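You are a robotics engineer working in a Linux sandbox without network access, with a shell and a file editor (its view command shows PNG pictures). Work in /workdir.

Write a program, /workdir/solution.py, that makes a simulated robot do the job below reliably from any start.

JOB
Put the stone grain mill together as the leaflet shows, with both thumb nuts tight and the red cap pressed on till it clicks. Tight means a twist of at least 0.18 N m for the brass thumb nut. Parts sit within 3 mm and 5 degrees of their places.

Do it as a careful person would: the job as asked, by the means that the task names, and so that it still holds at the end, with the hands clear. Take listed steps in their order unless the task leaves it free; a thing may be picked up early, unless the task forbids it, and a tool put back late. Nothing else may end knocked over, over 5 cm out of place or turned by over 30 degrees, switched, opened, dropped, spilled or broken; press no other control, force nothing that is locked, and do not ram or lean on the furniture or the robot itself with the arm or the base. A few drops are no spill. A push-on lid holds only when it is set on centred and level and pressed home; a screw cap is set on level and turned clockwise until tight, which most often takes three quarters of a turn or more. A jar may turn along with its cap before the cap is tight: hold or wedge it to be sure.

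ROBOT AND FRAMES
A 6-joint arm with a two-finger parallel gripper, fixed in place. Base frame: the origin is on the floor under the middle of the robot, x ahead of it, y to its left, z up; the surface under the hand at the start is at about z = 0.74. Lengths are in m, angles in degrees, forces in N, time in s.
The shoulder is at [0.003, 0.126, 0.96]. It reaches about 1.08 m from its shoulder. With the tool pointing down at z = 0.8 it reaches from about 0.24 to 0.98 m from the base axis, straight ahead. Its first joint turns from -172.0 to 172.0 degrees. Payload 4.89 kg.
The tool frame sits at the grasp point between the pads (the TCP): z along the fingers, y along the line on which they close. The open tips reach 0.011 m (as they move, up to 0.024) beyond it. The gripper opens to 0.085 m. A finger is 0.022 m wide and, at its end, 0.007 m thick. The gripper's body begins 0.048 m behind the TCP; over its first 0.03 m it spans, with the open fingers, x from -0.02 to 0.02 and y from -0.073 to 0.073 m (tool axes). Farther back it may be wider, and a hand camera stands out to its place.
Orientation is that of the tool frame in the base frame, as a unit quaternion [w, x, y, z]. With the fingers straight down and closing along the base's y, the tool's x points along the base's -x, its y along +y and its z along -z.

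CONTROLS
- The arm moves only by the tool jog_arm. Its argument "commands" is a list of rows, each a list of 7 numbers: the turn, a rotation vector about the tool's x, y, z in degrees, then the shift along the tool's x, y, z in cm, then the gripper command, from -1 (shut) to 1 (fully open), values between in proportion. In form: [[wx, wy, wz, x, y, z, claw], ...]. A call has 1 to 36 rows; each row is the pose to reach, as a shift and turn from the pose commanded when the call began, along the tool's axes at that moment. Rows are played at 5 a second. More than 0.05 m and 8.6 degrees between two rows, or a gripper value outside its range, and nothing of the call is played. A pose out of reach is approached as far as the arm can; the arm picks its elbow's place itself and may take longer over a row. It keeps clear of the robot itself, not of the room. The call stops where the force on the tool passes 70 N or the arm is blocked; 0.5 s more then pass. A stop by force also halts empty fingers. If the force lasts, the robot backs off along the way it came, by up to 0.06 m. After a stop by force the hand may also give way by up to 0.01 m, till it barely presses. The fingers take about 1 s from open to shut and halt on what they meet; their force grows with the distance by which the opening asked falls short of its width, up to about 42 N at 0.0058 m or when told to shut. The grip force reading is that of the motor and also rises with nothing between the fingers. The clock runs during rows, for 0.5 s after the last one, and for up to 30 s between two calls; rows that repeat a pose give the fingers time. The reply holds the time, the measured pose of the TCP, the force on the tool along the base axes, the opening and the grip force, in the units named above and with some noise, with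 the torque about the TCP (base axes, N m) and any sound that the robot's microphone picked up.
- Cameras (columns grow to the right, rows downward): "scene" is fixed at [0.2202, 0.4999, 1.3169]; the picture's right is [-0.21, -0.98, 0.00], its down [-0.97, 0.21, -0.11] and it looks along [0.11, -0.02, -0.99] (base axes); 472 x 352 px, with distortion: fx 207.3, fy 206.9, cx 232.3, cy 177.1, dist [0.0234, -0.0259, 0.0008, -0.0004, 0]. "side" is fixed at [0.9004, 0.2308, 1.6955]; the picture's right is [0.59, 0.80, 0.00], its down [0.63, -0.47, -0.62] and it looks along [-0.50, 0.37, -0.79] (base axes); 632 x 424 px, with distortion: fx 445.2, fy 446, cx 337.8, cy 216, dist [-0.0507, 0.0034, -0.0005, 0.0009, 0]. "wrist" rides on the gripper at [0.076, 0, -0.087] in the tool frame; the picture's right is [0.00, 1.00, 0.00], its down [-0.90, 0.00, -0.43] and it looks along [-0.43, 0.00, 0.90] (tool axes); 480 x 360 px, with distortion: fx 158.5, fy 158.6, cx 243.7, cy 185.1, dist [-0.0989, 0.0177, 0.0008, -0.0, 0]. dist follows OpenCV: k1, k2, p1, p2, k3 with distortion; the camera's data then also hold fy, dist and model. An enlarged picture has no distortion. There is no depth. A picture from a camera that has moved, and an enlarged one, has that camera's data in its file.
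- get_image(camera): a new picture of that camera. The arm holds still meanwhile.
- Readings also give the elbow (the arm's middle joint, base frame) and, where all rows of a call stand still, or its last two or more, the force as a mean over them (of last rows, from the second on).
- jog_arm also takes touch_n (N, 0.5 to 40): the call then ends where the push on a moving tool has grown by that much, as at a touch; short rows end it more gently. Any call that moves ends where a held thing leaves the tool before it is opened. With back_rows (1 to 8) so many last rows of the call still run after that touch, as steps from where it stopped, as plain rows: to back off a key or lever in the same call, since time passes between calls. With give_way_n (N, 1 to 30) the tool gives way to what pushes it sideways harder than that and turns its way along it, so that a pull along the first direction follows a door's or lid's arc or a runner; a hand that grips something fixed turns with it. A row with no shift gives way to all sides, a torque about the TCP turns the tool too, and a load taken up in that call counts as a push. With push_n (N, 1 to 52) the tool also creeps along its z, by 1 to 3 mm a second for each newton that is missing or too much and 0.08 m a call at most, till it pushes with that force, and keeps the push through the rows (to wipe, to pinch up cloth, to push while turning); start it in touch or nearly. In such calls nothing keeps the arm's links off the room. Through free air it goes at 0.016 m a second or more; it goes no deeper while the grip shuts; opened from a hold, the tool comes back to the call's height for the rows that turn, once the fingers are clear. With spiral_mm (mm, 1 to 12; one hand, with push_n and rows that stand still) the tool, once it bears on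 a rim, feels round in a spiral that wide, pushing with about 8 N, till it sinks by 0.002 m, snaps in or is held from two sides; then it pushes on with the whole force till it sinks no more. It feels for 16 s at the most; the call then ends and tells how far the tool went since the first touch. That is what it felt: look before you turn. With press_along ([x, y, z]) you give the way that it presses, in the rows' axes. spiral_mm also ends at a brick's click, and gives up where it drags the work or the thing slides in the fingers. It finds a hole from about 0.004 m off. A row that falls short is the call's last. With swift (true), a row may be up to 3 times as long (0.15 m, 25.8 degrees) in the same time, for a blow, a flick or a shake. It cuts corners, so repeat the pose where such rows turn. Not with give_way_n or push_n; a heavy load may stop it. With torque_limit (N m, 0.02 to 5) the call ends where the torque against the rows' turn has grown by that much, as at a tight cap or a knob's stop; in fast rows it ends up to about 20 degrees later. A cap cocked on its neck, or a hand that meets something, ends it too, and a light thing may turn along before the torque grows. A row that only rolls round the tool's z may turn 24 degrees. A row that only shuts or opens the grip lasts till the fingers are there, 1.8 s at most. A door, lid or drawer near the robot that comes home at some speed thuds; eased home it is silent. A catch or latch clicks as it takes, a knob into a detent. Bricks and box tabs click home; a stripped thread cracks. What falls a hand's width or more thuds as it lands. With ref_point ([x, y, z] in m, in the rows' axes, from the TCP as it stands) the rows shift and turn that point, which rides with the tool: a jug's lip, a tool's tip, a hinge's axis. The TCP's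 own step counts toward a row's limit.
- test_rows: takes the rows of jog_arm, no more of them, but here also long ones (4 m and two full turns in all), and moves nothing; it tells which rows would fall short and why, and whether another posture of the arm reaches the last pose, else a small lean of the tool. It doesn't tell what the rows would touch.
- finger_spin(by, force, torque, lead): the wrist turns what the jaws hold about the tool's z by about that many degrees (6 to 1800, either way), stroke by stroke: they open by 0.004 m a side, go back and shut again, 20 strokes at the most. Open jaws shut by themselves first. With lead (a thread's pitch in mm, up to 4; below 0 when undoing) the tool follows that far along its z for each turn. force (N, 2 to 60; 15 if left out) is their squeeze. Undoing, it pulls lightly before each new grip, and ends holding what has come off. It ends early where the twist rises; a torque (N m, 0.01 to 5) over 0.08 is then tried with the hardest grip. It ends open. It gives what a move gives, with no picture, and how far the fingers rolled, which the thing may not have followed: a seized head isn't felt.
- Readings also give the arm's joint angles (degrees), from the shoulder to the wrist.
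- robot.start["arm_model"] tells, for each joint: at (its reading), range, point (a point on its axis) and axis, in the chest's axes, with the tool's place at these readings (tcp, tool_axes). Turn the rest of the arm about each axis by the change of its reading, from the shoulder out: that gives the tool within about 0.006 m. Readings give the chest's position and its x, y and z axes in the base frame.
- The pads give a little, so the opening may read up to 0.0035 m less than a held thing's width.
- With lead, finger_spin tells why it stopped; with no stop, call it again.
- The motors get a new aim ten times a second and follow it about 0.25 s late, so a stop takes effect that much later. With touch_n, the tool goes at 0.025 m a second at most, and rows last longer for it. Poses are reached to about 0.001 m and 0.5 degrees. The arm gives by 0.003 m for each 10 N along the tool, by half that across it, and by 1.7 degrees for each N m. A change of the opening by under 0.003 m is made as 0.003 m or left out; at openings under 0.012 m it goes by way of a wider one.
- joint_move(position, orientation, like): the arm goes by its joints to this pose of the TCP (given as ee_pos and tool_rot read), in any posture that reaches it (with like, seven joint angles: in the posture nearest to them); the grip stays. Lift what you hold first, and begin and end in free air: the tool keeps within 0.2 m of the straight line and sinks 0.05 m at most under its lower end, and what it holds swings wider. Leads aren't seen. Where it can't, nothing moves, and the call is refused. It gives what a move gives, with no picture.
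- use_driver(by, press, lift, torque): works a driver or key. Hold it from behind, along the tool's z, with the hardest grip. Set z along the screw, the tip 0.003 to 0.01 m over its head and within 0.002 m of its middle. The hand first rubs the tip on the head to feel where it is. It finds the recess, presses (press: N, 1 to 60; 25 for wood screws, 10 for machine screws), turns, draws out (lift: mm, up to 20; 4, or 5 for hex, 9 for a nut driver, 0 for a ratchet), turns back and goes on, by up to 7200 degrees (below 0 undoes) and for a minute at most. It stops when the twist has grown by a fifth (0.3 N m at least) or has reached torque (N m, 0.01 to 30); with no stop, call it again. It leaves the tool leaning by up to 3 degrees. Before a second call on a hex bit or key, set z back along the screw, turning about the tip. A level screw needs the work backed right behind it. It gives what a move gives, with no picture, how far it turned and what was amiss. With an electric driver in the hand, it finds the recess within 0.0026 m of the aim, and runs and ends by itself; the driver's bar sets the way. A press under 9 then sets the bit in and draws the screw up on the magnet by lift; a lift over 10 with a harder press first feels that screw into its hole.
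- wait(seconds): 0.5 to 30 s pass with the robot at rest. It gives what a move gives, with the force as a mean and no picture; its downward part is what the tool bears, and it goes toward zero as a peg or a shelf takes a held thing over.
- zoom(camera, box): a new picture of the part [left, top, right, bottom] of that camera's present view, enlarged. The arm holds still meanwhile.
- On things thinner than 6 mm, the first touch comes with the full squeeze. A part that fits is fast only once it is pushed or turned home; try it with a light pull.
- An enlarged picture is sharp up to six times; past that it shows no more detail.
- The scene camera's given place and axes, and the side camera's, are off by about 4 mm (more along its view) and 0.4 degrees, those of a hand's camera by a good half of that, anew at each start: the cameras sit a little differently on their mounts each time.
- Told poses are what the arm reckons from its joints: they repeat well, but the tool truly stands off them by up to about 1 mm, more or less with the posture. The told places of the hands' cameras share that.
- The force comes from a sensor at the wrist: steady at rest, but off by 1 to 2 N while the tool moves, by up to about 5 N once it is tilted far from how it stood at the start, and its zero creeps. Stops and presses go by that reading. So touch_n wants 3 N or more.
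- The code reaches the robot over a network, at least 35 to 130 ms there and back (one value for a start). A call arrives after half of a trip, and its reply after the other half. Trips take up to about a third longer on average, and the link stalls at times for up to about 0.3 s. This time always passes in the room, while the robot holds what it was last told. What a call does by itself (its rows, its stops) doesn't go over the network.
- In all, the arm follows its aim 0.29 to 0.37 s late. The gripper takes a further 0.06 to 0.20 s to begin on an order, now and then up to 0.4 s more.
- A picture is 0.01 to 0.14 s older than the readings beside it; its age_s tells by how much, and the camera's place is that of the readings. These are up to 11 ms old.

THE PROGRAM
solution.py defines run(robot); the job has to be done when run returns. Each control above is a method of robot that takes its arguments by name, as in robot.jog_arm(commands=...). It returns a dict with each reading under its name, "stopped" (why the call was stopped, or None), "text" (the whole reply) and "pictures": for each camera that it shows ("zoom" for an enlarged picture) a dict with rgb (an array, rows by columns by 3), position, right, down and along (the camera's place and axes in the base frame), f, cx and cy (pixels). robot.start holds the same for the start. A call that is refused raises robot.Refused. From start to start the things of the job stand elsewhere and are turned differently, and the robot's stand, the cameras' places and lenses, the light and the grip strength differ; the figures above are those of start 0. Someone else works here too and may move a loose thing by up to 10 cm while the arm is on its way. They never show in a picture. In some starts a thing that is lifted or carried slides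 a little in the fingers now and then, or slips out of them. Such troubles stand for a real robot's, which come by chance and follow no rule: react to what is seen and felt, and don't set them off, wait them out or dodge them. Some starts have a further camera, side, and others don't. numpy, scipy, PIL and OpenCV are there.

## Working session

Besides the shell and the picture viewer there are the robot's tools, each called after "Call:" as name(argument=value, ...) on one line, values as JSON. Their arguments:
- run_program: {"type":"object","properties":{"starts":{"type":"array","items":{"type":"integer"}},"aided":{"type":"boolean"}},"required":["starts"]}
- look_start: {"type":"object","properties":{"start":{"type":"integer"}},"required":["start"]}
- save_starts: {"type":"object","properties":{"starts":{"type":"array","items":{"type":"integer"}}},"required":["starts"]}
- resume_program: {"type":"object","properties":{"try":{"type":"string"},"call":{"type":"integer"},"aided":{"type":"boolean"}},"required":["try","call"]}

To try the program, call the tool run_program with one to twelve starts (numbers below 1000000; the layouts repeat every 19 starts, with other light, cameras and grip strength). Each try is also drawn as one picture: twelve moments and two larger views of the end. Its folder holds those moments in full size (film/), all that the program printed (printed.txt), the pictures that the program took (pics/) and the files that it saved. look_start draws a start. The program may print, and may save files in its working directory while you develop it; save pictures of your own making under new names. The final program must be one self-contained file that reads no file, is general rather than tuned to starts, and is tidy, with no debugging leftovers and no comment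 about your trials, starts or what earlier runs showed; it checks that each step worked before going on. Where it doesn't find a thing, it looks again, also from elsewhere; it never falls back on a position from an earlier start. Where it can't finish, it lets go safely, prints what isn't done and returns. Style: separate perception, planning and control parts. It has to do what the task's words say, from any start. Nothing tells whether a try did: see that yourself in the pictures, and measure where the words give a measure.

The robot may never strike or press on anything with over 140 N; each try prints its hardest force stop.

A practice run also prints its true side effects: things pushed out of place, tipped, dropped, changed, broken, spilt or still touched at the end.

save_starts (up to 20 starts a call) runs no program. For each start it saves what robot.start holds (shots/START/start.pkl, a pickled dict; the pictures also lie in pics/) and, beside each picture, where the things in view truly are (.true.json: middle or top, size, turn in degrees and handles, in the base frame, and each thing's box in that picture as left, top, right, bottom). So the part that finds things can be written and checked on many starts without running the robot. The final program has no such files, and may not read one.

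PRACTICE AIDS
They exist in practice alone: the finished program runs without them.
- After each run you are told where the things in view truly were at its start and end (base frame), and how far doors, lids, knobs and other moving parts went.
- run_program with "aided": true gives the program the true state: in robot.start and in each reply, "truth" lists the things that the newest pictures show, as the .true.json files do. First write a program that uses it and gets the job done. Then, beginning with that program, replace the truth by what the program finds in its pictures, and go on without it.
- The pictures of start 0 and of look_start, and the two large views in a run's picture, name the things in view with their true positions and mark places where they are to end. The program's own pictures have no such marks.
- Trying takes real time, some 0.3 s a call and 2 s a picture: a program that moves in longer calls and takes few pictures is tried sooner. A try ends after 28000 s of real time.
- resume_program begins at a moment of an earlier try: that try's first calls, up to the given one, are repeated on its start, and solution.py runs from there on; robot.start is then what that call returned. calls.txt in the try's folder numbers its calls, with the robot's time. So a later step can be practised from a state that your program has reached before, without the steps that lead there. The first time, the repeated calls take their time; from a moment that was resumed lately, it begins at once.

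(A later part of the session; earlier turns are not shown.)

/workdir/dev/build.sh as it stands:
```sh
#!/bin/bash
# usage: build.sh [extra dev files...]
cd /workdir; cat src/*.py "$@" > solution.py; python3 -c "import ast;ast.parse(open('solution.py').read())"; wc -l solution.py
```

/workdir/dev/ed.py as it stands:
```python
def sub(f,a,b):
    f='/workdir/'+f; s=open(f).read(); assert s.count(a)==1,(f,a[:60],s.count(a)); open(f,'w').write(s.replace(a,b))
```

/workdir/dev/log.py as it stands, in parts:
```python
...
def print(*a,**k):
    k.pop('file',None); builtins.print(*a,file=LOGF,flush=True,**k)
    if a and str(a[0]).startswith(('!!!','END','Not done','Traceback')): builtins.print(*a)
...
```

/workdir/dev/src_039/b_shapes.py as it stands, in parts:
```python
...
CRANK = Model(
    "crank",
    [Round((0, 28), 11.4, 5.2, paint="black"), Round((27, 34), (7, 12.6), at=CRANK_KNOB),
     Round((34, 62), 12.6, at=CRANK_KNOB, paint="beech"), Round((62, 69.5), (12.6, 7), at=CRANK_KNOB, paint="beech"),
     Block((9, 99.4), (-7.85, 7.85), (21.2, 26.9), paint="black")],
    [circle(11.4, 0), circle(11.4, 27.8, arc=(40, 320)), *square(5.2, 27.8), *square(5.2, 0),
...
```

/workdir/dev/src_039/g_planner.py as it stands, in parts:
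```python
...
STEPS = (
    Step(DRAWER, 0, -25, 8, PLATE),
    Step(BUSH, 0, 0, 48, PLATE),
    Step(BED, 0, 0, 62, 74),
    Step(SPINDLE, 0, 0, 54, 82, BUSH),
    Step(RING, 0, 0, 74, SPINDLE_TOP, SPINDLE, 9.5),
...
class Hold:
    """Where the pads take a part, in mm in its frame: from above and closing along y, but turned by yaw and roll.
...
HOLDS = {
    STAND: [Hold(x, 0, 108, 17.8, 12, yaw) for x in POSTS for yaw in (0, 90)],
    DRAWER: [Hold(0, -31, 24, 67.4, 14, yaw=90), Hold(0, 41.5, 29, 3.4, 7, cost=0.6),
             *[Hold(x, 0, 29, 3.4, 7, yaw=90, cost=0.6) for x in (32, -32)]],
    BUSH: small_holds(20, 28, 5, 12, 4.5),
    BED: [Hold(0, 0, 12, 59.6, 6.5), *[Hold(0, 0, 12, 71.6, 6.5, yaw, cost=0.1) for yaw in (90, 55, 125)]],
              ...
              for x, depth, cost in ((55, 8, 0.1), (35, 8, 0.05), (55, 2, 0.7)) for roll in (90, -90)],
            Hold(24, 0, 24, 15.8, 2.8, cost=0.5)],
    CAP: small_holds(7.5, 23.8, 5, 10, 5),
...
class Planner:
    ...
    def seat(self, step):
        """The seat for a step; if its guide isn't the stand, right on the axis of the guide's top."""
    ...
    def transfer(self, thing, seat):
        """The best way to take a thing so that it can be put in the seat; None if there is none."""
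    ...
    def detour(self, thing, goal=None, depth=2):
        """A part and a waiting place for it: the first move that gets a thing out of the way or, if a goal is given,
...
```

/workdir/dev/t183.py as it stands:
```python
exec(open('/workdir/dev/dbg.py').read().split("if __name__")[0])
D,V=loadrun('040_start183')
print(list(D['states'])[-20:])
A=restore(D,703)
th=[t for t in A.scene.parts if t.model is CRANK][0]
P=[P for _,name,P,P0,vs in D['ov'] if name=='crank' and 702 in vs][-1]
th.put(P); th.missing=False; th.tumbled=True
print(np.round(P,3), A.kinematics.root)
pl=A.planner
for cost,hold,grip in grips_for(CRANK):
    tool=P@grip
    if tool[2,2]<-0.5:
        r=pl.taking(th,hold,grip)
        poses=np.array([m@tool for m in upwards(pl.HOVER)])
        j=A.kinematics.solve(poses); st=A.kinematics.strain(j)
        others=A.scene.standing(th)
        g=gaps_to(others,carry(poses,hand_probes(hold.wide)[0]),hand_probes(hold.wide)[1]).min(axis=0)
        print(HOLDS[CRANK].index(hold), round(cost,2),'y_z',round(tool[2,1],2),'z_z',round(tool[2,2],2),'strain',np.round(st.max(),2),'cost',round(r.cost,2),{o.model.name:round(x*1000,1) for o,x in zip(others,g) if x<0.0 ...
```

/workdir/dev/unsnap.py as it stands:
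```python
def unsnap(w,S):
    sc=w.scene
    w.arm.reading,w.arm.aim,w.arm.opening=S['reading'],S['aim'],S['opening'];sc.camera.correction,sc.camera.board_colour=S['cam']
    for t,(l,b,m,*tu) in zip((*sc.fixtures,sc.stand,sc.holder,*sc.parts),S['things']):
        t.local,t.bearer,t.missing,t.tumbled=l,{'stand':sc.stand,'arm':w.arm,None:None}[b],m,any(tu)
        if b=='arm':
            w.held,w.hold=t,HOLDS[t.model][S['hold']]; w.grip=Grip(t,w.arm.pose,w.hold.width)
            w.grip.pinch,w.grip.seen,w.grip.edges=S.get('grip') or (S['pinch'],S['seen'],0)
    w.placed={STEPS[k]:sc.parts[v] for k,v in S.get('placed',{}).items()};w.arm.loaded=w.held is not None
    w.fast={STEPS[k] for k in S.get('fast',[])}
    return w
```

```bash
cd /workdir; cat src/e_scene.py
```

```text
# ======================================================================================
# Perception: what stands where
# ======================================================================================

class Thing:
    """Something in the room. Its pose is kept relative to what bears it: the room (None), the stand or the arm.

    A missing thing keeps the pose in which it was last known. One that has tumbled may lie anyhow.
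    """

    def __init__(self, model, pose=None):
        self.model, self.local, self.bearer, self.missing, self.tumbled = model, pose, None, pose is None, False

    @property
    def pose(self):
        return self.local if self.bearer is None else self.bearer.pose @ self.local

    @property
    def middle(self):
        return carry(self.pose, self.model.body.middle)

    @property
    def skin(self):
        return carry(self.pose, self.model.body.skin(6 * MM))

    def put(self, pose, bearer=None):
        self.local, self.bearer, self.missing = pose if bearer is None else inv(bearer.pose) @ pose, bearer, False

    def lose(self):
        self.put(self.pose)
        self.missing, self.tumbled = True, self.model is not STAND


def solids_of(things):
    return [(thing.model.body, thing.pose) for thing in things]


class Find(namedtuple("Find", "model pose edges paint shown")):
    """A fitted pose, how well the pictures bear out its edges and its paints, and what share of it they show."""

    @property
    def plainness(self):
        """How plainly the edges show, allowing for the faint ones of the upright spindle, which mirrors the room."""
        return self.edges + 0.1 * (self.model is SPINDLE and self.pose[2, 2] > 0.99)

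    @property
    def telling(self):
        """Whether enough of the shape shows to tell it; any straight edge may pass for a bit of the spindle."""
        return self.shown > {STAND: 0.1, SPINDLE: 0.35}.get(self.model, 0.2)

    @property
    def sure(self):
        return self.plainness > 0.5 and self.paint > 0.25 and self.telling

    @property
    def score(self):
        return np.nan_to_num(self.edges) + 0.3 * self.paint


def best_of(finds):
    return max(finds, key=lambda find: find.score)


def level_pivot(model, pose):
    """The frame in the middle of a model that has the room's axes."""
    return inv(pose) @ shift(*carry(pose, model.body.middle))


def examine(model, pose, views, spreads, reach=0.0, pivot=None, others=()):
    """Fit a model with the first of the spreads, or with a later, looser one that does clearly better."""
    pivot = level_pivot(model, pose) if pivot is None else pivot
    best, support = None, np.nan
    for spread in spreads:
        fitted, edges = fit(model, pose, views, spread, reach, pivot, others)
        if best is None or edges > support + 0.025:
            best, support = fitted, edges
    shown = max(len(Sighting(view, model, best, others)) for view in views) / sum(len(edge[0]) for edge in model.edges)
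    return Find(model, best, support, paint_support(model, best, views, others), shown)


def improve(find, views, spread, changes, pivot=None, others=()):
    """Fit anew after each of some changes to a find's pose, for as long as one of them does clearly better."""
    for _ in range(3):
        frame = level_pivot(find.model, find.pose) if pivot is None else pivot
        best = best_of([examine(find.model, find.pose @ frame @ change @ inv(frame), views, [spread], 3 * MM, pivot,
                                others) for change in changes])
        if best.score < find.score + 0.02 or best.shown < 0.6 * find.shown:
            break
        find = best
    return find


class Grip:
    """Keeps track of how a part sits between the pads, where it may slide and swing."""

    FREE, CLOSE = leeway(2, 0.7, 4, 1, 5, 1), leeway(0.7, 0.7, 0.3, 0.4, 0.5, 0.7)
    SLIDES = [*[shift(z=z * MM) for z in (3, 7, 12)], *[turn("y", angle) for angle in (5, -5, 12, -12, 20, -20)]]

    def __init__(self, thing, tool, width):
        self.thing, self.seen, self.edges = thing, None, 0.0
        self.pinch = shift(z=tip_reach(width) - 5 * MM) @ turn("y", np.arcsin(-tool[2, 0]) / DEGREE)

    @property
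    def sights(self):
        """The (point, radius) balls that have to be pictured."""
        if self.thing.model is SPINDLE:
            return [(carry(self.thing.pose, z * MM * UP), 30 * MM) for z in (14, 155)]
        return [(self.thing.middle, self.thing.model.body.radius + 10 * MM)]

    def update(self, views, others):
        """Correct the part's pose; whether it has slid since the last look. If it isn't seen, it has tumbled."""
        thing, pivot = self.thing, inv(self.thing.local) @ self.pinch
        tool, slid = thing.bearer.pose, False
        find = free = examine(thing.model, thing.pose, views, [self.FREE], 6 * MM, pivot, others)
        if self.seen is not None:
            find = examine(thing.model, tool @ self.seen, views, [self.CLOSE], 0.0, pivot, others)
        if not find.edges > max(0.45, self.edges - 0.06, free.edges - 0.08):
            free = improve(free, views, self.FREE, self.SLIDES, pivot, others)
            find = find if find.edges > free.edges - 0.08 else free
        thing.tumbled = not find.edges > 0.38
        if thing.tumbled:
            return True
        if self.seen is not None:
            sightings = [Sighting(view, thing.model, find.pose) for view in views]
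            slid = any(len(seen) and seen.apart(find.pose, tool @ self.seen) > 0.9 * MM for seen in sightings)
        if slid:
            thing.local = inv(tool) @ find.pose @ inv(self.seen) @ thing.local
        self.seen, self.edges = inv(tool) @ find.pose, find.edges
        pose, edges = fit(thing.model, thing.pose, views, self.CLOSE, 2 * MM, pivot, others)
        thing.put(pose if edges > find.edges - 0.1 else find.pose, thing.bearer)
        return slid


class Scene:
    """The things of the job, as last seen."""

    RESTING = leeway(4, 4, 0.8, 0.3, 0.3, 5), leeway(4, 4, 4, 4, 4, 5)
    TWISTS = [turn("z", 4), turn("z", -4)]
    TILTS = [*[turn(axis, angle) for axis in "xy" for angle in (12, -12)], shift(z=6 * MM), shift(z=-6 * MM), *TWISTS]
    # Shifts by which a large rectangle may be mistaken, when some other straight edge is taken for one of its own.
    SHIFTS = [shift(*way * 15 * MM * count) for way in np.eye(3)[:2] for count in (-4, -3, -2, -1, 1, 2, 3, 4)]
    # Turns by which a part may be mistaken from afar.
    LOOKALIKES = {SPINDLE: (22, 45, 67), RUNNER: range(15, 180, 15)}
    # Heights above the board, in mm, at which a fallen part is looked for: anywhere, and on the mill.
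    LOW_LIFTS, HIGH_LIFTS = (0, -12, 10, 20, 32), (62, 72, 82, 101, 120, 132, 146, 166, 184)

    def __init__(self):
        self.camera = Camera()
        self.fixtures = self.board, self.table, self.leaflet = Thing(BOARD), Thing(TABLE), Thing(LEAFLET)
        self.board.local = shift(z=TABLE_HEIGHT + 11 * MM)
        self.stand, self.holder = Thing(STAND), Thing(HOLDER)
        self.parts = [Thing(model) for model in (DRAWER, BUSH, BED, SPINDLE, RING, RUNNER, CASING, HOPPER,
                                                 SLEEVE, SLEEVE, BRIDGE, NUT, NUT, CRANK, CAP)]
        self.drawer = self.parts[0]
        # For each model, the places at which it was taken to be and couldn't be had.
        self.doubts = defaultdict(list)

    @property
    def ground(self):
        return self.board.pose[2, 3]

    @property
    def loose(self):
        """The things that stand by themselves, found or not."""
        return [thing for thing in (self.stand, self.holder, *self.parts) if thing.bearer is None]

    @property
    def missing(self):
        return [thing for thing in self.loose if thing.missing]

    @property
    def mill(self):
        return [self.stand, *[part for part in self.parts if part.bearer is self.stand]]

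    def fitted(self, model):
        return next(thing for thing in self.mill if thing.model is model)

    def standing(self, *without):
        """Everything with a known place that isn't in the hand."""
        return [thing for thing in (*self.fixtures, self.stand, self.holder, *self.parts)
                if thing.bearer in (None, self.stand) and not (thing.bearer or thing).missing and thing not in without]

    def hiding(self, *without):
        return solids_of(self.standing(self.board, self.table, *without))

    def find_board(self, views, base):
        """Look for the board all round the robot's base. Its y is made to point away from the robot."""
        mosaic = Mosaic(views, base[:2] - 1.1, base[:2] + 1.1, self.ground, cell=6 * MM)
        spread = leeway(10, 10, 3, 0, 0, 3)
        find = best_of([examine(BOARD, pose, views, [spread], 10 * MM) for pose in mosaic.likely_poses(BOARD, 0, 4)])
        find = improve(find, views, spread, self.SHIFTS, SAME)
        if find.edges > 0.45 and find.paint > 0.3:
            self._set_board(max(BOARD.turned(find.pose), key=lambda pose: pose[:3, 1] @ (pose[:3, 3] - base)))

    def _set_board(self, pose):
        self.board.put(pose)
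        self.table.put(pose)

    def refit_board(self, views, z_spread):
        """Correct the board's pose, and take its colour as the measure for all others."""
        spread = leeway(8, 8, z_spread, 0, 0, 2)
        find = examine(BOARD, self.board.pose, views, [spread], 10 * MM, SAME)
        self._set_board(improve(find, views, spread, self.SHIFTS, SAME).pose)
        points = carry(self.board.pose, grid(spaced(-0.4, 0.4, 0.02), spaced(-0.15, 0.15, 0.02), [0]))
        colours = [view.sample(view.pixels(points))[view.shows(points)] for view in views]
        self.camera.board_colour = np.median(np.vstack(colours), axis=0)

    def find_leaflet(self, views):
        behind, yaw = carry(self.board.pose, np.array([0, 0.3, -7 * MM])), heading(self.board.pose)
        mosaic = Mosaic(views, behind[:2] - 0.7, behind[:2] + 0.7, behind[2], cell=5 * MM)
        spread = leeway(12, 12, 2, 0, 0, 5)
        find = best_of([examine(LEAFLET, pose, views, [spread], 15 * MM)
                        for pose in mosaic.likely_poses(LEAFLET, 0, 12, (yaw - 40, yaw + 40))])
        find = improve(find, views, spread, self.SHIFTS + self.TWISTS, SAME)
        if find.edges > 0.6:
            self.leaflet.put(find.pose)

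    def calibrate(self, views):
        """Find the camera's true place, the stand's front and the board's height from views all round the stand."""
        for reach in (8 * MM, 0.0):
            pose, _ = fit(STAND, self.stand.pose, views, leeway(6, 6, 6, 0.1, 0.1, 2), reach, camera=self.camera)
            find = best_of([examine(STAND, pose @ turn("z", yaw), views, [leeway(2, 2, 2, 0.1, 0.1, 1)])
                            for yaw in (0, 180)])
            self.stand.put(find.pose)
        if find.sure:
            self._set_board(shift(z=find.pose[2, 3] - self.ground) @ self.board.pose)
        self.stand.missing = not find.sure

    def search(self, views, things, near=None):
        """Look for missing things near a point, or all over the board."""
        corners = carry(self.board.pose, grid([-0.5, 0.5], [-0.22, 0.3], [0])) if near is None else [near]
        margin = 0.0 if near is None else 0.22
        patches = [(np.min(corners, axis=0) - margin, np.max(corners, axis=0) + margin, self.LOW_LIFTS)]
        if not self.stand.missing and any(thing.tumbled for thing in things):
            patches.append((self.stand.middle - 0.12, self.stand.middle + 0.12, self.HIGH_LIFTS))
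        mosaics = [(Mosaic(views, low[:2], high[:2], self.ground), lifts) for low, high, lifts in patches]
        kinds = {thing.model: thing for thing in sorted(things, key=lambda thing: thing.tumbled)}
        finds = [find for thing in kinds.values() for find in self._finds(thing, self._guesses(thing, mosaics), views)]
        for find in sorted(map(self._discounted, finds), key=lambda find: -find.score):
            wanted = [thing for thing in things if thing.missing and thing.model is find.model]
            if wanted and find.sure and self._is_possible(find):
                wanted[0].put(find.pose)

    def doubt(self, thing):
        """Count a thing as missing, and hold its place against it. A part that misleads twice may have tumbled."""
        self.doubts[thing.model].append(thing.middle)
        thing.missing = True
        thing.tumbled |= thing in self.parts and len(self.doubts[thing.model]) > 1

    def _discounted(self, find):
        middle = carry(find.pose, find.model.body.middle)
        count = sum(norm(place - middle) < 15 * MM for place in self.doubts[find.model])
        return find._replace(edges=find.edges - 0.1 * count)

    def _guesses(self, thing, mosaics):
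        """Poses in which a missing thing may be: where the mosaics suggest it, and where it was or has fallen."""
        model, poses = thing.model, []
        rests = range(len(model.rests)) if thing.tumbled or model is CRANK else [0]
        if model is SPINDLE and not self.holder.missing:
            poses += [self.holder.pose @ shift(z=4 * MM) @ turn("z", yaw) for yaw in (0, *self.LOOKALIKES[SPINDLE])]
        if thing.tumbled:
            poses += [pose for mosaic, lifts in mosaics for lift in lifts for rest in rests
                      for pose in mosaic.likely_poses(model, rest, 2 if lift else 5, lift=lift * MM)]
        elif not poses:
            poses += [pose for rest in rests for pose in mosaics[0][0].likely_poses(model, rest, 5)]
        if thing.local is None:
            return poses
        if model is STAND:
            poses = [pose @ turn("z", 180 * (pose[:3, 0] @ thing.pose[:3, 0] < 0)) for pose in poses]
        heights = spaced(0, 0.23, 6 * MM) + self.ground - thing.pose[2, 3] if thing.tumbled else [0]
        return poses + [shift(z=height) @ thing.pose for height in heights]

    def _finds(self, thing, poses, views):
        def hiding(pose):
            borne = [(part.model.body, pose @ part.local) for part in self.parts if part.bearer is thing]
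            return borne + self.hiding(self.holder)

        finds = [examine(thing.model, pose, views, self.RESTING, 4 * MM, others=hiding(pose)) for pose in poses]
        if thing.tumbled:
            likely = sorted((find for find in finds if find.shown > 0.2 and self._is_possible(find, 8 * MM)),
                            key=lambda find: -find.score)[:4]
            finds += [improve(find, views, self.RESTING[1], self.TILTS, others=hiding(None)) for find in likely]
        return finds

    def _is_possible(self, find, slack=0.0):
        """Whether a find rests on something and is clear of what is known; the mill and the holder may take a part."""
        points, borne = carry(find.pose, find.model.body.skin(5 * MM)), False
        for thing in self.standing():
            gaps = thing.model.body.distance(points, 0.02, thing.pose) + slack
            borne |= gaps.min() < 9 * MM + 2 * slack
            nests = thing in self.mill and thing.model is not find.model
            sunk = np.mean(gaps < (-5 * MM if thing in self.fixtures else -2 * MM * nests)) > 0.03
            twin = norm(thing.middle - points.mean(axis=0)) < 8 * MM and not nests
            if (sunk or twin) and not (thing is self.holder and find.model in (SPINDLE, CRANK)):
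                return False
        return borne

    def confirm(self, thing, views):
        """Correct the pose of a loose thing from close views; it counts as missing if they don't show it there."""
        model, others = thing.model, self.hiding(thing, self.holder)
        turns = [about(model.body.middle, turn("z", yaw)) for yaw in self.LOOKALIKES.get(model, ())]
        turns += [model.flip] if thing.tumbled and model in (BUSH, NUT, CAP) else []
        find = examine(model, thing.pose, views, self.RESTING, 6 * MM, others=others)
        if thing.tumbled or not find.edges > 0.56:
            find = improve(find, views, self.RESTING[1], self.TILTS if thing.tumbled else self.TWISTS, others=others)
        find = best_of([find, *[examine(model, find.pose @ change, views, self.RESTING, 4 * MM, others=others)
                                for change in turns]])
        if find.plainness > 0.5 and find.paint > 0.1 and find.telling:
            thing.put(find.pose)
        else:
            self.doubt(thing)
        return not thing.missing

    def review(self, view, around):
        """Whether a view bears out the loose things near a point; any that it should show and doesn't is missing."""
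        near = [thing for thing in self.loose
                if not thing.missing and norm((thing.middle - around)[:2]) < 0.22 and thing is not self.holder]
        for thing in near:
            find = examine(thing.model, thing.pose, [view], [leeway(2, 2, 1, 0.3, 0.3, 2)], 3 * MM,
                           others=self.hiding(thing, self.holder))
            thing.missing = find.shown > (0.15 if thing is self.stand else 0.4) and find.score < 0.42
        return not any(thing.missing for thing in near)

    def confirm_stand(self, wide, close):
        """Correct the stand's pose from a wide view and close ones; it counts as missing if they don't show it."""
        stand, spread = self.stand, leeway(3, 3, 0.5, 0.05, 0.05, 2)
        level, others = shift(*stand.pose[:2, 3], self.ground) @ turn("z", heading(stand.pose)), self.hiding(stand)
        find = examine(STAND, level, [wide, *close], [spread], others=others)
        if not find.edges > 0.56:
            rough = examine(STAND, level, [wide], [leeway(6, 6, 0.5, 0.05, 0.05, 4)], 12 * MM, others=others)
            find = best_of([find, examine(STAND, rough.pose, [wide, *close], [spread], others=others)])
            find = improve(find, [wide, *close], spread, self.TWISTS, others=others)
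        stand.missing = not find.edges > 0.4
        if not stand.missing:
            stand.put(find.pose)
        return not stand.missing

    def refine_guide(self, part, views):
        """Correct the pose of a fitted part within the play that it has."""
        spread = leeway(0.6, 0.6, 0.5, 0.3, 0.3, 4) if part.model is SPINDLE else leeway(0.7, 0.7, 0.5, 0.1, 0.1, 0)
        find = examine(part.model, part.pose, views, [spread], 4 * MM, SAME, self.hiding(part))
        if find.edges > 0.4:
            part.put(find.pose, self.stand)

    def find_fitted(self, part, views, way, left):
        """The best fit for a part on the mill, which is tried as it was left, cocked, and shifted along its way out,
        or back along it if it had some of its way left to go."""
        spread = leeway(0.4, 2, 0.1, 0.05, 0.05, 0.2) if part is self.drawer else leeway(1.5, 1.5, 2, 1, 1, 2)
        shifts = [shift(*offset * MM * way) for offset in (4, 10, -4, -10) if offset > 0 or left > 1.5 * MM]
        others = self.hiding(part)
        find = examine(part.model, part.pose, views, [spread], 3 * MM, SAME, others)
        find = improve(find, views, spread, shifts, SAME, others)
        if part is not self.drawer and not find.plainness > 0.58:
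            find = improve(find, views, self.RESTING[1], self.TILTS, others=others)
        return find
```

```bash
cd /workdir; cat > /tmp/e.py <<'E'
exec(open('/workdir/dev/ed.py').read())
sub('src/g_planner.py','''            Hold(24, 0, 24, 15.8, 2.8, cost=0.5)],''','''            Hold(24, 0, 24, 15.8, 2.8, cost=0.5), *[Hold(0, 0, 14, 28, 5, roll=roll, cost=0.9) for roll in (90, -90)]],''')
E
python3 /tmp/e.py; dev/build.sh dev/log.py; cat dev/lib.py | head -20; python3 dev/t183.py | grep -E '^(9|10) '; cat >> dev/t183.py <<'E'
import time;t=time.time();m=pl.detour(th,pl.seat(STEPS[-2]));print(time.time()-t, m and m[1].poses[0].round(3))
if m:
    tr=pl.transfer(*m);print(tr.cost,HOLDS[CRANK].index(tr.hold),tr.take.round(2))
E
python3 dev/t183.py | tail -12; cat dev/resume.py
```

```text
2540 solution.py
import pickle,sys,glob,time
sys.path.insert(0,'/workdir/dev');from sheet import *
for f in sorted(glob.glob('/workdir/src/*.py')): exec(compile(open(f).read(),f,'exec'))
np.set_printoptions(precision=2,suppress=True,linewidth=200)
def overlay(view,items,k=2,crop=None):
    im=cv2.resize(view.rgb.astype('u1'),None,fx=k,fy=k,interpolation=cv2.INTER_CUBIC);A=[]
    for model,pose in items:
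        s=Sighting(view,model,pose)
        if not len(s): continue
        px=s.expected(pose)[0];A.append(px)
        for p in px: cv2.circle(im,(int((p[0]+.5)*k*16-8),int((p[1]+.5)*k*16-8)),12,(0,255,255),-1,cv2.LINE_AA,4)
    if crop and A:
        A=np.vstack(A);lo=np.maximum((A.min(0)-crop)*k,0).astype(int);hi=((A.max(0)+crop)*k).astype(int);im=im[lo[1]:hi[1],lo[0]:hi[0]]
    return im
def fmt(P):
    return f"{P[:3,3]*1e3} yaw {heading(P):.2f} tilt {angle_between(P[:3,2],UP):.2f}"
10 0.9 y_z 0.23 z_z -0.95 strain 0.0 cost 0.52 {}
10 0.9 y_z -0.23 z_z -0.95 strain 0.0 cost 0.58 {}
10 0.98 y_z 0.23 z_z -0.9 strain 0.0 cost 0.48 {}
10 0.98 y_z -0.23 z_z -0.97 strain 0.0 cost 0.56 {}
10 1.06 y_z 0.23 z_z -0.97 strain 0.0 cost 0.52 {}
10 1.06 y_z -0.23 z_z -0.9 strain 0.0 cost 0.56 {}
10 1.06 y_z 0.23 z_z -0.85 strain 0.0 cost 0.79 {}
10 1.06 y_z -0.23 z_z -0.97 strain 0.0 cost 0.56 {}
10 1.15 y_z 0.23 z_z -0.76 strain 0.01 cost 0.87 {'table': np.float64(1.4)}
10 1.15 y_z -0.23 z_z -0.95 strain 0.0 cost 0.56 {}
10 1.22 y_z 0.23 z_z -0.97 strain 0.0 cost inf {'sleeve': np.float64(1.9), 'bridge bar': np.float64(-5.6), 'thumb nut': np.float64(-1.3)}
10 1.22 y_z -0.23 z_z -0.85 strain 0.0 cost 0.87 {}
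10 1.22 y_z 0.23 z_z -0.68 strain 0.04 cost 0.92 {'table': np.float64(1.3)}
10 1.22 y_z -0.23 z_z -0.92 strain 0.0 cost 1.1 {}
10 1.3 y_z 0.23 z_z -0.58 strain 0.12 cost 1.07 {'table': np.float64(0.7)}
10 1.3 y_z -0.23 z_z -0.87 strain 0.0 cost inf {'stand': np.float64(-8.7), 'sleeve': np.float64(-5.5), 'bridge bar': np.float64(-10.7), 'thumb nut': np.float64(-9.8)}
10 1.38 y_z -0.23 z_z -0.8 strain 0.0 cost inf {'stand': np.float64(-6.4), 'hopper': np.float64(-4.3), 'sleeve': np.float64(-6.7), 'bridge bar': np.float64(-11.3), 'thumb nut': np.float64(-7.4)}
10 1.4 y_z 0.23 z_z -0.95 strain 0.0 cost inf {'stand': np.float64(-4.5), 'sleeve': np.float64(-5.4), 'bridge bar': np.float64(-9.1), 'thumb nut': np.float64(-8.3)}
10 1.4 y_z -0.23 z_z -0.76 strain 0.01 cost 0.95 {'table': np.float64(1.4)}
10 1.66 y_z 0.23 z_z -0.89 strain 0.0 cost inf {'stand': np.float64(-10.1), 'casing': np.float64(-7.2), 'hopper': np.float64(-3.5), 'sleeve': np.float64(-6.3), 'bridge bar': np.float64(-10.1), 'thumb nut': np.float64(-8.7)}
10 1.66 y_z -0.23 z_z -0.6 strain 0.09 cost 1.08 {'table': np.float64(0.8)}
10 1.66 y_z 0.23 z_z -0.89 strain 0.0 cost inf {'stand': np.float64(-10.1), 'casing': np.float64(-7.2), 'hopper': np.float64(-3.5), 'sleeve': np.float64(-6.3), 'bridge bar': np.float64(-10.1), 'thumb nut': np.float64(-8.7)}
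10 1.66 y_z -0.23 z_z -0.6 strain 0.09 cost 1.08 {'table': np.float64(0.8)}
1 1.7 y_z -0.23 z_z -0.81 strain inf cost inf {'table': np.float64(-52.4)}
1 2.0 y_z -0.23 z_z -0.92 strain inf cost inf {'table': np.float64(-33.4)}
1.0648508071899414 [[ 1.    0.    0.    0.01]
 [ 0.    0.04 -1.    0.62]
 [ 0.    1.    0.04  0.76]
 [ 0.    0.    0.    1.  ]]
1.6468057295031335 10 [[ 0.96 -0.2   0.19  0.08]
 [-0.15 -0.95 -0.27  0.8 ]
 [ 0.23  0.23 -0.95  0.8 ]
 [ 0.    0.    0.    1.  ]]
#!/usr/bin/env python3
# usage: resume.py RUN N [experiment.py]  -> solution.py that carries on from the state logged at call N
import sys,pickle,base64,glob,subprocess
run,n=sys.argv[1],int(sys.argv[2])
D=pickle.load(open(glob.glob(f'/workdir/runs/{run}*/dbg.pkl')[0],'rb'))
print(sorted(k for k in D['states'] if k!='end') if n not in D['states'] else 'ok')
import numpy as np
st={k:v for k,v in D['start'].items() if k not in('pictures','truth')}
w=dict(D['start']['pictures']['wrist']); shape=w.pop('rgb').shape
blob=base64.b64encode(pickle.dumps((st,w,shape,D['states'][n],n)))
open('/tmp/res.py','w').write(f'''
import base64
ST,WR,SHAPE,S0,N0=pickle.loads(base64.b64decode({blob!r}))
def todo(w): return STEPS[max([STEPS.index(k) for k in w.placed],default=0):] if not w.held else [k for k in STEPS if k not in w.placed]
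def experiment(w):
    for st in todo(w): w.persist(w.do,st)
def _run(spy):
    now=spy.start; spy.start={{**ST,'pictures':{{'wrist':{{**WR,'rgb':np.zeros(SHAPE,'u1')}}}}}}; spy.n=N0
    if 'truth' in now: spy.start['truth']=now['truth']
    experiment(unsnap(Assembler(spy),S0))
''')
subprocess.run(['dev/build.sh','dev/log.py','dev/unsnap.py','/tmp/res.py',*sys.argv[3:]],cwd='/workdir')
```

```bash
cd /workdir; python3 dev/resume.py 040_start183 689
```

```text
2561 solution.py
ok
```

Call:
resume_program(try="040_start183", call=689, aided=true)

```text
start 183: the program ran to its end; ended at 2015 s after 143 calls; force stops 0; side effects: none; picture: runs/041_start183/film.png
truly, at the start (base frame, m): beech mill stand middle [0.267, 0.788, 0.851], turned -4.0 degrees; bronze bush middle [0.378, 0.648, 0.765], turned 164.0 degrees; flat-sided bed stone middle [-0.025, 0.655, 0.762], turned 0.0 degrees; steel spindle middle [-0.008, 0.77, 0.84], turned 0.0 degrees; white spacer ring middle [-0.009, 0.536, 0.756], turned -106.0 degrees; round runner stone middle [0.09, 0.655, 0.768], turned 0.0 degrees; beech casing middle [0.532, 0.726, 0.781], turned 111.0 degrees; copper hopper middle [0.692, 0.715, 0.778], turned 148.0 degrees; dark bridge bar middle [0.509, 0.56, 0.758], turned -65.0 degrees; black crank middle [0.169, 0.62, 0.764], turned -94.0 degrees; flour catcher middle [0.266, 0.559, 0.77], turned -176.0 degrees; black sleeve middle [0.38, 0.496, 0.777], turned 137.0 degrees; black sleeve middle [0.349, 0.596, 0.777], turned 77.0 degrees; brass thumb nut middle [0.636, 0.524, 0.759], turned 49.0 degrees; brass thumb nut middle [0.686, 0.557, 0.759], turned -1.0 degrees; red spindle cap middle [0.317, 0.653, 0.759], turned 145.0 degrees
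truly, at the end (base frame, m): beech mill stand middle [0.267, 0.788, 0.851], turned -4.0 degrees; bronze bush middle [0.267, 0.788, 0.813], turned 147.0 degrees; flat-sided bed stone middle [0.267, 0.788, 0.824], turned -5.0 degrees; steel spindle middle [0.267, 0.789, 0.89], turned -4.0 degrees; white spacer ring middle [0.267, 0.788, 0.83], turned -39.0 degrees; round runner stone middle [0.267, 0.788, 0.851], turned 177.0 degrees; beech casing middle [0.266, 0.788, 0.843], turned 109.0 degrees; copper hopper middle [0.266, 0.788, 0.892], turned 146.0 degrees; dark bridge bar middle [0.267, 0.789, 0.93], turned 176.0 degrees; black crank middle [0.314, 0.786, 0.969], turned -4.0 degrees; flour catcher middle [0.265, 0.754, 0.778], turned -5.0 degrees; black sleeve middle [0.335, 0.783, 0.899], turned 160.0 degrees; black sleeve middle [0.198, 0.793, 0.899], turned 64.0 degrees; brass thumb nut middle [0.335, 0.783, 0.943], turned 24.0 degrees; brass thumb nut middle [0.199, 0.793, 0.943], turned -39.0 degrees; red spindle cap middle [0.268, 0.789, 0.973], turned 149.0 degrees
END real 222 s, cpu 72, sim 2015 s, calls 832
```

```bash
cd /workdir; grep -E "SETBACK|held|LOWER|^[a-z]" runs/041_start183/log.txt; grep -n "finger \[" runs/040_start181/log.txt | cut -c1-140; for r in runs/040_*; do echo $r $(grep -c "torque asked" $r/calls.txt $r/log.txt | cut -d: -f2) $(grep -c snap $r/log.txt) $(grep -c SETBACK $r/log.txt); done
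```

```text
do ['thumb nut'] #689 t=1706
find_missing ['crank'] #689
inspect ['thumb nut'] #696 t=1727
do ['crank'] #701 t=1761
pick ['crank'] #701 t=1761
  held crank hold 10 w 27.9 lean -15 F [ 1.14 -1.1  -2.49]
set_down [] #715 t=1793
  LOWER crank gap -0.7 in stand [-238.96 -181.02   10.98] yaw 4.5 tilt 87.6 F [ 0.8 -0.2  0.8]
pick ['crank'] #726 t=1817
  held crank hold 1 w 25.6 lean -42 F [-1.85  2.12 -0.45]
set_down [] #741 t=1847
  LOWER crank gap -0.8 in stand [-216.94  -38.44    4.46] yaw 156.2 tilt 0.2 F [-1.31  2.72  1.64]
pick ['crank'] #763 t=1888
  held crank hold 8 w 16.0 lean 5 F [ 0.27 -1.03 -2.07]
place ['crank'] #778 t=1918
  LOWER crank gap -0.5 in stand [  0.49  -0.21 183.54] yaw 1.3 tilt 0.1 F [ 0.4 -0.4  0.2]
inspect ['crank'] #788 t=1940
do ['red cap'] #793 t=1945
pick ['red cap'] #799 t=1953
  held red cap hold 0 w 23.9 lean 0 F [ 0.25 -0.64 -0.48]
place ['red cap'] #815 t=1989
  LOWER red cap gap -1.2 in stand [  1.98   0.82 214.27] yaw 69.4 tilt 0.1 F [-0.01 -0.36  2.02]
inspect ['red cap'] #827 t=2011
283:    #529 finger [1800, 25, 1.25, 0.28] None at F=[ 0.83  0.79 -0.62] T=[-0.11  0.16 -0.02] w=41.6 
291:    #542 finger [1800, 25, 1.25, 0.28] None at F=[ 0.59  0.91 -0.72] T=[-0.1   0.07 -0.03] w=42.1 
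299:    #553 finger [1800, 25, 1.25, 0.28] None at F=[ 0.68  1.13 -0.53] T=[-0.1   0.14 -0.04] w=42.1 
307:    #564 finger [1800, 25, 1.25, 0.28] None at F=[ 0.46  0.96 -1.08] T=[-0.14  0.11 -0.04] w=42.1 
315:    #577 finger [1800, 25, 1.25, 0.25] the twist at the wrist rose to the torque asked for at F=[ 0.44  1.12 -1.  ] T=[-0.09  0.05 -0.03
343:    #619 finger [1800, 25, 1.25, 0.28] None at F=[ 0.53  0.43 -0.9 ] T=[-0.08  0.17 -0.04] w=42.4 
351:    #632 finger [1800, 25, 1.25, 0.28] None at F=[ 0.73  0.83 -0.96] T=[-0.1   0.18 -0.04] w=42.1 
359:    #643 finger [1800, 25, 1.25, 0.28] None at F=[ 1.03  0.63 -1.  ] T=[-0.06  0.16 -0.05] w=42.1 
367:    #653 finger [1800, 25, 1.25, 0.25] None at F=[ 0.86  0.87 -1.15] T=[-0.11  0.17 -0.04] w=41.6 
375:    #663 finger [1800, 25, 1.25, 0.22] the twist at the wrist rose to the torque asked for at F=[ 1.06  0.93 -1.05] T=[-0.12  0.21 -0.05
runs/040_start174 0 2 2 1
runs/040_start175 0 2 1 1
runs/040_start176 0 2 1 2
runs/040_start177 0 2 1 1
runs/040_start178 0 2 1 0
runs/040_start179 0 2 1 0
runs/040_start180 0 2 1 4
runs/040_start181 0 2 2 0
runs/040_start182 0 2 2 0
runs/040_start183 0 2 0 10
runs/040_start184 0 2 1 1
runs/040_start185 0 2 1 2
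```

```bash
cd /workdir; cat src/a_geometry.py src/c_vision.py
```

```text
# ======================================================================================
# Geometry: poses and simple solids
# ======================================================================================

MM = 1e-3
DEGREE = np.pi / 180
UP = np.array([0.0, 0.0, 1.0])
SAME = np.eye(4)


def shift(x=0.0, y=0.0, z=0.0):
    pose = np.eye(4)
    pose[:3, 3] = x, y, z
    return pose


def nudge(step):
    """The pose given by three shifts (m) and a rotation vector (rad)."""
    pose = shift(*step[:3])
    pose[:3, :3] = cv2.Rodrigues(np.array(step[3:], float))[0]
    return pose


def turn(axis, degrees):
    return nudge(np.eye(6)[3 + "xyz".index(axis)] * degrees * DEGREE)


def about(point, change):
    """A change of pose, made about the given point instead of the origin."""
    return shift(*point) @ change @ shift(*np.negative(point))


def step_between(first, second):
    """Shift (m) and rotation vector (rad) that lead from one pose to another, in the axes of the first."""
    change = inv(first) @ second
    return np.r_[change[:3, 3], Rotation.from_matrix(change[:3, :3]).as_rotvec()]


def straight(first, last, gap, degrees=7.0):
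    """Poses on the straight way from one pose to another, without the first."""
    step = step_between(first, last)
    count = int(max(norm(step[:3]) / gap, norm(step[3:]) / (degrees * DEGREE))) + 1
    return [first @ nudge(step * (index + 1) / count) for index in range(count)]


def carry(pose, points):
    """Points, given in the frame of a pose (or of a stack of poses), in the frame outside it."""
    offset = pose[:3, 3] if pose.ndim == 2 else pose[:, None, :3, 3]
    return points @ np.swapaxes(pose[..., :3, :3], -1, -2) + offset


def components(pose, points):
    """Like carry, but as separate arrays of x, y and z."""
    return (pose[:3, :3] @ points.reshape(-1, 3).T + pose[:3, 3:]).reshape(3, *points.shape[:-1])


def unit(vectors):
    return vectors / np.maximum(norm(vectors, axis=-1, keepdims=True), 1e-12)


def heading(pose):
    return np.arctan2(pose[1, 0], pose[0, 0]) / DEGREE


def angle_between(first, second):
    return np.arccos(np.clip(unit(first) @ unit(second), -1, 1)) / DEGREE


def spaced(first, last, gap):
    """Evenly spread values from first to last, no further apart than the gap."""
    return np.linspace(first, last, int(np.ceil(norm(np.subtract(last, first)) / gap - 1e-9)) + 1)


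def grid(*axes):
    return np.stack(np.meshgrid(*axes), -1).reshape(-1, len(axes))


def within_slab(starts, rays, low, high):
    """From where to where (0 to 1) each ray lies between two bounds."""
    rays = np.where(np.abs(rays) < 1e-9, 1e-9, rays)
    first, second = (low - starts) / rays, (high - starts) / rays
    return np.maximum(np.minimum(first, second), 0), np.minimum(np.maximum(first, second), 1)


class Block:
    """A box, given by its spans along x, y and z in mm."""

    def __init__(self, x, y, z, at=SAME, paint=None):
        spans = np.array([x, y, z], float) * MM
        self.at, self.paint = at @ shift(*spans.mean(axis=1)), paint
        self.back = inv(self.at)
        self.half = np.ptp(spans, axis=1) / 2

    def distance(self, points):
        over = np.abs(components(self.back, points)) - self.half[:, None]
        return norm(np.maximum(over, 0), axis=0) + np.minimum(over.max(axis=0), 0)

    def crosses(self, starts, ends, slack):
        """Which segments go deeper into the box than the slack."""
        starts, ends = carry(self.back, starts), carry(self.back, ends)
        enter, leave = within_slab(starts, ends - starts, slack - self.half, self.half - slack)
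        return np.maximum.reduce(list(enter.T)) < np.minimum.reduce(list(leave.T))

    def skin(self, gap):
        points = grid(*[spaced(-half, half, gap) for half in self.half])
        return carry(self.at, points[(np.abs(points) > self.half - 1e-9).any(axis=1)])


class Round:
    """A rod, tube or funnel along z, in mm; a radius is one value or a pair for the lower and upper end."""

    def __init__(self, z, outer, inner=0.0, at=SAME, paint=None):
        self.z = np.array(z, float) * MM
        self.outer = np.broadcast_to(outer, 2) * MM
        self.inner = np.broadcast_to(inner, 2) * MM
        self.at, self.back, self.paint = at, inv(at), paint
        self.flare = np.diff(self.outer)[0] / np.diff(self.z)[0]

    def distance(self, points):
        x, y, height = components(self.back, points)
        radius = np.sqrt(x * x + y * y)
        across = radius - np.interp(height, self.z, self.outer)
        if self.inner.any():
            across = np.maximum(across, np.interp(height, self.z, self.inner) - radius)
        across /= np.hypot(1, self.flare)
        along = np.maximum(self.z[0] - height, height - self.z[1])
        return norm(np.maximum([across, along], 0), axis=0) + np.minimum(np.maximum(across, along), 0)

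    def crosses(self, starts, ends, slack):
        """Which segments go deeper into the wall than the slack."""
        starts = carry(self.back, starts)
        rays = carry(self.back, ends) - starts
        enter, leave = within_slab(starts[:, 2], rays[:, 2], self.z[0] + slack, self.z[1] - slack)

        def beyond(share, radii):
            x, y, z = (starts + share[:, None] * rays).T
            return np.hypot(x, y) - np.interp(z, self.z, radii)

        speed = np.hypot(rays[:, 0], rays[:, 1]) + 1e-9
        nearest = -np.sum(starts[:, :2] * rays[:, :2], axis=1) / speed ** 2
        slope = np.clip(self.flare * rays[:, 2] / speed, -0.999999, 0.999999)
        deepest = nearest + beyond(nearest, (0, 0)) * slope / np.sqrt(1 - slope ** 2) / speed
        hits = (enter < leave) & (beyond(np.clip(deepest, enter, leave), self.outer) < -slack)
        if self.inner.any():
            hits &= np.maximum(beyond(enter, self.inner), beyond(leave, self.inner)) > slack
        return hits

    def skin(self, gap):
        corners = np.c_[np.r_[self.inner[0], self.outer, self.inner[::-1]], self.z[[0, 0, 1, 1, 0]]]
        sides = zip(corners, corners[1:] if self.inner.any() else corners[1:4])
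        rings = []
        for radius, height in np.vstack([spaced(first, last, gap)[:-1] for first, last in sides]):
            angles = spaced(0, 2 * np.pi, min(gap / (radius + 1e-9), np.pi / 4))[:-1]
            rings.append(np.c_[radius * np.cos(angles), radius * np.sin(angles), np.full(len(angles), height)])
        return carry(self.at, np.vstack(rings))


def strut(first, last, width, thick):
    """A block between two points (mm) that lie in the y-z plane or, with the same y, in the x-z plane."""
    along = np.subtract(last, first, dtype=float)
    across = np.array([1.0, 0, 0] if along[1] else [0, 1.0, 0])
    at = shift(*np.multiply(first, MM))
    at[:3, :3] = np.c_[across, np.cross(unit(along), across), unit(along)]
    return Block((-width / 2, width / 2), (-thick / 2, thick / 2), (0, norm(along)), at)


class Body:
    """Solids that move as one."""

    def __init__(self, solids):
        self.solids = solids
        corners = np.vstack([solid.skin(1.0) for solid in solids])
        self.low, self.high = corners.min(axis=0), corners.max(axis=0)
        self.middle = (self.low + self.high) / 2
        self.radius = norm(corners - self.middle, axis=1).max()

    @lru_cache(maxsize=200)
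    def skin(self, gap):
        points = np.vstack([solid.skin(gap) for solid in self.solids])
        return points[self.distance(points) > -0.5 * MM]

    def distance(self, points, matters=0.03, pose=SAME):
        """Distance to the body at a pose, negative inside; beyond `matters` only a lower bound."""
        local = components(inv(pose), points).reshape(3, -1)
        result = norm(np.maximum(np.maximum(self.low[:, None] - local, local - self.high[:, None]), 0), axis=0)
        near = result < matters
        if near.any():
            close = local[:, near].T
            result[near] = np.min([solid.distance(close) for solid in self.solids], axis=0)
        return result.reshape(points.shape[:-1])

    def hides(self, points, eye):
        """Which of the points the body hides from the eye."""
        rays = unit(eye - points)
        near = norm(np.cross(self.middle - points, rays), axis=1) < self.radius
        hidden = np.zeros(len(points), bool)
        if near.any():
            starts, ends = points[near] + 1.2 * MM * rays[near], eye - 25 * MM * rays[near]
            hidden[near] = np.any([solid.crosses(starts, ends, 0.2 * MM) for solid in self.solids], axis=0)
        return hidden


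# ======================================================================================
# Perception: fitting a shape's edges to pictures
# ======================================================================================

class Camera:
    """What all views share: the camera's true place relative to its told place, and the colour of the board."""

    SPREAD = np.array([3 * MM] * 3 + [0.3 * DEGREE] * 3)

    def __init__(self):
        self.correction = SAME
        self.board_colour = np.array([165.0, 140.0, 105.0])


def tint(colours):
    """Brightness, redness and yellowness, as logarithms."""
    return (np.log(colours + 8) @ np.array([[1 / 3, 1, 0], [1 / 3, -1, 1], [1 / 3, 0, -1]])).astype(np.float32)


def camera_pose(picture):
    pose = shift(*picture["position"])
    pose[:3, :3] = Rotation.from_matrix(np.c_[picture["right"], picture["down"], picture["along"]]).as_matrix()
    return pose


class View:
    """One undistorted picture, the place it was taken from, and the (body, pose) pairs that the arm held before it."""

    def __init__(self, picture, camera, blockers=()):
        self.told, self.camera, self.blockers = camera_pose(picture), camera, list(blockers)
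        self.lens = np.array([[picture["f"], 0, picture["cx"]],
                              [0, picture.get("fy", picture["f"]), picture["cy"]], [0, 0, 1]])
        self.rgb = picture["rgb"].astype(np.float32)

    @property
    def pose(self):
        return self.told @ self.camera.correction

    @property
    def eye(self):
        return self.pose[:3, 3]

    @cached_property
    def slopes(self):
        """The picture's structure tensor (xx, xy, yy), as contrast per pixel."""
        smooth = cv2.GaussianBlur(self.rgb, (0, 0), 0.9)
        level = cv2.GaussianBlur(self.rgb.mean(axis=2), (0, 0), 2.5)[..., None] + 25
        dx, dy = (cv2.Sobel(smooth, cv2.CV_32F, *order, scale=1 / 8) / level for order in ((1, 0), (0, 1)))
        return np.dstack([(dx * dx).sum(axis=2), (dx * dy).sum(axis=2), (dy * dy).sum(axis=2)])

    @cached_property
    def _tints(self):
        return tint(cv2.GaussianBlur(self.rgb, (0, 0), 1.2))

    def tints(self, pixels=None):
        """The tints of the picture, or of some pixels in it, relative to the board's."""
        return (self._tints if pixels is None else self.sample(pixels, self._tints)) - tint(self.camera.board_colour)

    def pixels(self, points, pose=None):
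        local = carry(inv(self.pose if pose is None else pose), points) @ self.lens.T
        return local[..., :2] / np.maximum(local[..., 2:], 1e-3)

    def scale(self, point):
        """Pixels to the metre at a point."""
        return self.lens[0, 0] / max(carry(inv(self.pose), point)[2], 0.02)

    def sample(self, pixels, image=None):
        flat = pixels.reshape(len(pixels), -1, 2).astype(np.float32)
        values = cv2.remap(self.rgb if image is None else image, flat, None, cv2.INTER_LINEAR,
                           borderMode=cv2.BORDER_REPLICATE)
        return values.reshape(*pixels.shape[:-1], -1)

    def shows(self, points, blockers=()):
        """Which points are in the picture and not hidden."""
        pixels = self.pixels(points)
        shown = ((pixels >= 3) & (pixels < np.array(self.rgb.shape[1::-1]) - 4)).all(axis=-1)
        for body, pose in [*blockers, *self.blockers]:
            if shown.any():
                back = inv(pose)
                shown[shown] = ~body.hides(carry(back, points[shown]), carry(back, self.eye))
        return shown


def edge_likeness(tensor, normal):
    """From 0 to 1: how plainly a structure tensor shows an edge with the given normal."""
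    x, y = normal[..., 0], normal[..., 1]
    across = tensor[..., 0] * x * x + 2 * tensor[..., 1] * x * y + tensor[..., 2] * y * y
    contrast = np.sqrt(np.maximum(across - 3 * (tensor[..., 0] + tensor[..., 2] - across), 0))
    return contrast / (contrast + 0.05)


class Sighting:
    """The edge points of a model that one view should show, and where it does show them."""

    def __init__(self, view, model, pose, others=()):
        points, tangents = model.edges_from(carry(inv(pose), view.eye))
        shown = view.shows(carry(pose, points), [(model.body, pose), *others])
        self.view, self.points, self.tangents = view, points[shown], tangents[shown]
        self.found = self.normals = self.weights = None
        self.scale = view.scale(carry(pose, self.points.mean(axis=0) if shown.any() else model.body.middle))

    def __len__(self):
        return len(self.points)

    def expected(self, pose):
        pixels = self.view.pixels(carry(pose, self.points))
        along = unit(self.view.pixels(carry(pose, self.points + 0.1 * MM * self.tangents)) - pixels)
        return pixels, np.c_[-along[:, 1], along[:, 0]]

    def slide(self, pose, reach):
        """Match the outline as a whole, moved about the picture by up to `reach` metres."""
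        pixels, normals = self.expected(pose)
        span = reach * self.scale
        moves = grid(*[spaced(-span, span, max(1.0, span / 24))] * 2)
        some = slice(None, None, len(self) // 250 + 1)
        tensors = self.view.sample(pixels[some, None] + moves, self.view.slopes)
        scores = edge_likeness(tensors, normals[some, None]).mean(axis=0)
        best = moves[np.argmax(scores * (1 - 0.15 * np.sum(moves ** 2, axis=1) / span ** 2))]
        self.found, self.normals, self.weights = pixels + best, normals, np.ones(len(self))

    def seek(self, pose, span):
        """Match each point with the plainest edge within about `span` pixels across it."""
        pixels, normals = self.expected(pose)
        across = np.arange(-np.ceil(span) - 4, np.ceil(span) + 4.1, 0.5)
        width = np.clip(0.5 * MM * self.scale, 1, 3)
        along = np.linspace(-width, width, 5)[:, None, None] * np.c_[normals[:, 1], -normals[:, 0]]
        lines = pixels[:, None] + across[:, None] * normals[:, None]
        profiles = np.mean([self.view.sample(lines + offset[:, None]) for offset in along], axis=0)
        contrast = norm(gaussian_filter1d(profiles, 1.6, axis=1, order=1), axis=2) * 2
        contrast /= profiles.mean(axis=(1, 2))[:, None] + 25
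        peaks = (contrast >= np.roll(contrast, 1, 1)) & (contrast > np.roll(contrast, -1, 1))
        peaks &= np.abs(across) < span + 1.5
        best = np.argmax(peaks * np.sqrt(contrast) * np.exp(-0.5 * (across / span) ** 2), axis=1)
        rows = np.arange(len(self))
        left, middle, right = (contrast[rows, np.clip(best + k, 0, len(across) - 1)] for k in (-1, 0, 1))
        offsets = across[best] + 0.25 * (right - left) / np.maximum(2 * middle - left - right, 1e-9)
        self.weights = peaks[rows, best] * middle ** 2 / (middle ** 2 + 0.04 ** 2)
        self.found, self.normals = pixels + np.where(self.weights > 0, offsets, 0)[:, None] * normals, normals

    def misses(self, pose, seen_from=None):
        return np.sum((self.view.pixels(carry(pose, self.points), seen_from) - self.found) * self.normals, axis=1)

    def apart(self, first, second):
        """How far apart, in metres, the outlines of two poses lie in the picture."""
        pixels, normals = self.expected(first)
        return np.sqrt(np.mean(np.sum((self.expected(second)[0] - pixels) * normals, axis=1) ** 2)) / self.scale

    def common_errors(self):
        """How the misses change with errors that the whole outline shares: two small shifts and a swelling."""
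        offsets = self.found - self.found.mean(axis=0)
        swelling = np.sum(offsets * self.normals, axis=1) / norm(offsets, axis=1).mean()
        return np.vstack([0.08 * self.normals.T, 0.15 * swelling]) * MM * self.scale

    def support(self, pose):
        """For each point, from 0 to 1: how well the picture bears it out."""
        pixels, normals = self.expected(pose)
        across = np.array([-1, -0.5, 0, 0.5, 1])[:, None] * max(0.7, 0.3 * MM * self.scale)
        tensors = self.view.sample(pixels[:, None] + across * normals[:, None], self.view.slopes)
        return edge_likeness(tensors, normals[:, None]).max(axis=1)


def leeway(x, y, z, roll, pitch, yaw):
    """How far a pose may be off: three shifts in mm and three turns in degrees."""
    return np.array([x * MM, y * MM, z * MM, roll * DEGREE, pitch * DEGREE, yaw * DEGREE]) + 1e-7


def adjust(sightings, pose, belief, spread, pivot, tolerance, camera):
    """Weighted least squares for a pose, and for the camera's correction if a camera is given."""
    probes = [nudge(step) for step in np.eye(6) * 1e-5]
    spread = np.r_[spread, camera.SPREAD] if camera else spread
    for _ in range(3):
        frame = pose @ pivot
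        strayed = step_between(belief @ pivot, frame)
        if camera:
            strayed = np.r_[strayed, step_between(SAME, camera.correction)]
        matrix, vector = np.diag(spread ** -2.0), -strayed / spread ** 2
        for sighting in sightings:
            misses = sighting.misses(pose)
            moved = [sighting.misses(frame @ probe @ inv(pivot)) for probe in probes]
            if camera:
                moved += [sighting.misses(pose, sighting.view.pose @ probe) for probe in probes]
            slopes, common = (np.array(moved) - misses) / 1e-5, sighting.common_errors()
            weights = sighting.weights / (1 + (misses / tolerance) ** 2) ** 2 * min(1, 60 / len(sighting)) / 0.5 ** 2
            shared = np.linalg.solve((common * weights) @ common.T + np.eye(3), common * weights)
            gains = slopes * weights - (slopes * weights) @ common.T @ shared
            matrix += gains @ slopes.T
            vector -= gains @ misses
        step = np.linalg.solve(matrix, vector)
        pose = frame @ nudge(step[:6]) @ inv(pivot)
        if camera:
            camera.correction = camera.correction @ nudge(step[6:])
    return pose


def fit(model, pose, views, spread, reach=0.0, pivot=SAME, others=(), camera=None):
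    """The pose near the given one that best explains the views, and its support from 0 to 1.

    The pose strays from the given one by about `spread`, in the frame `pivot` of the model.
    The outline is first sought within `reach` metres. `others` are (body, pose) pairs that may hide it.
    The support is NaN where the views show too little of the model.
    """
    belief = pose

    def sight():
        return [seen for seen in (Sighting(view, model, pose, others) for view in views) if len(seen) >= 12]

    if reach:
        sightings = sight()
        for sighting in sightings:
            sighting.slide(pose, reach)
        pose = adjust(sightings, pose, belief, spread, pivot, 50.0, camera)
    sightings = sight()
    if not sightings:
        return pose, np.nan
    for span in (4.0, 3.0, 2.0, 1.5, 1.5):
        for sighting in sightings:
            sighting.seek(pose, span)
        pose = adjust(sightings, pose, belief, spread, pivot, span, camera)
    return pose, float(np.concatenate([sighting.support(pose) for sighting in sightings]).mean())
```

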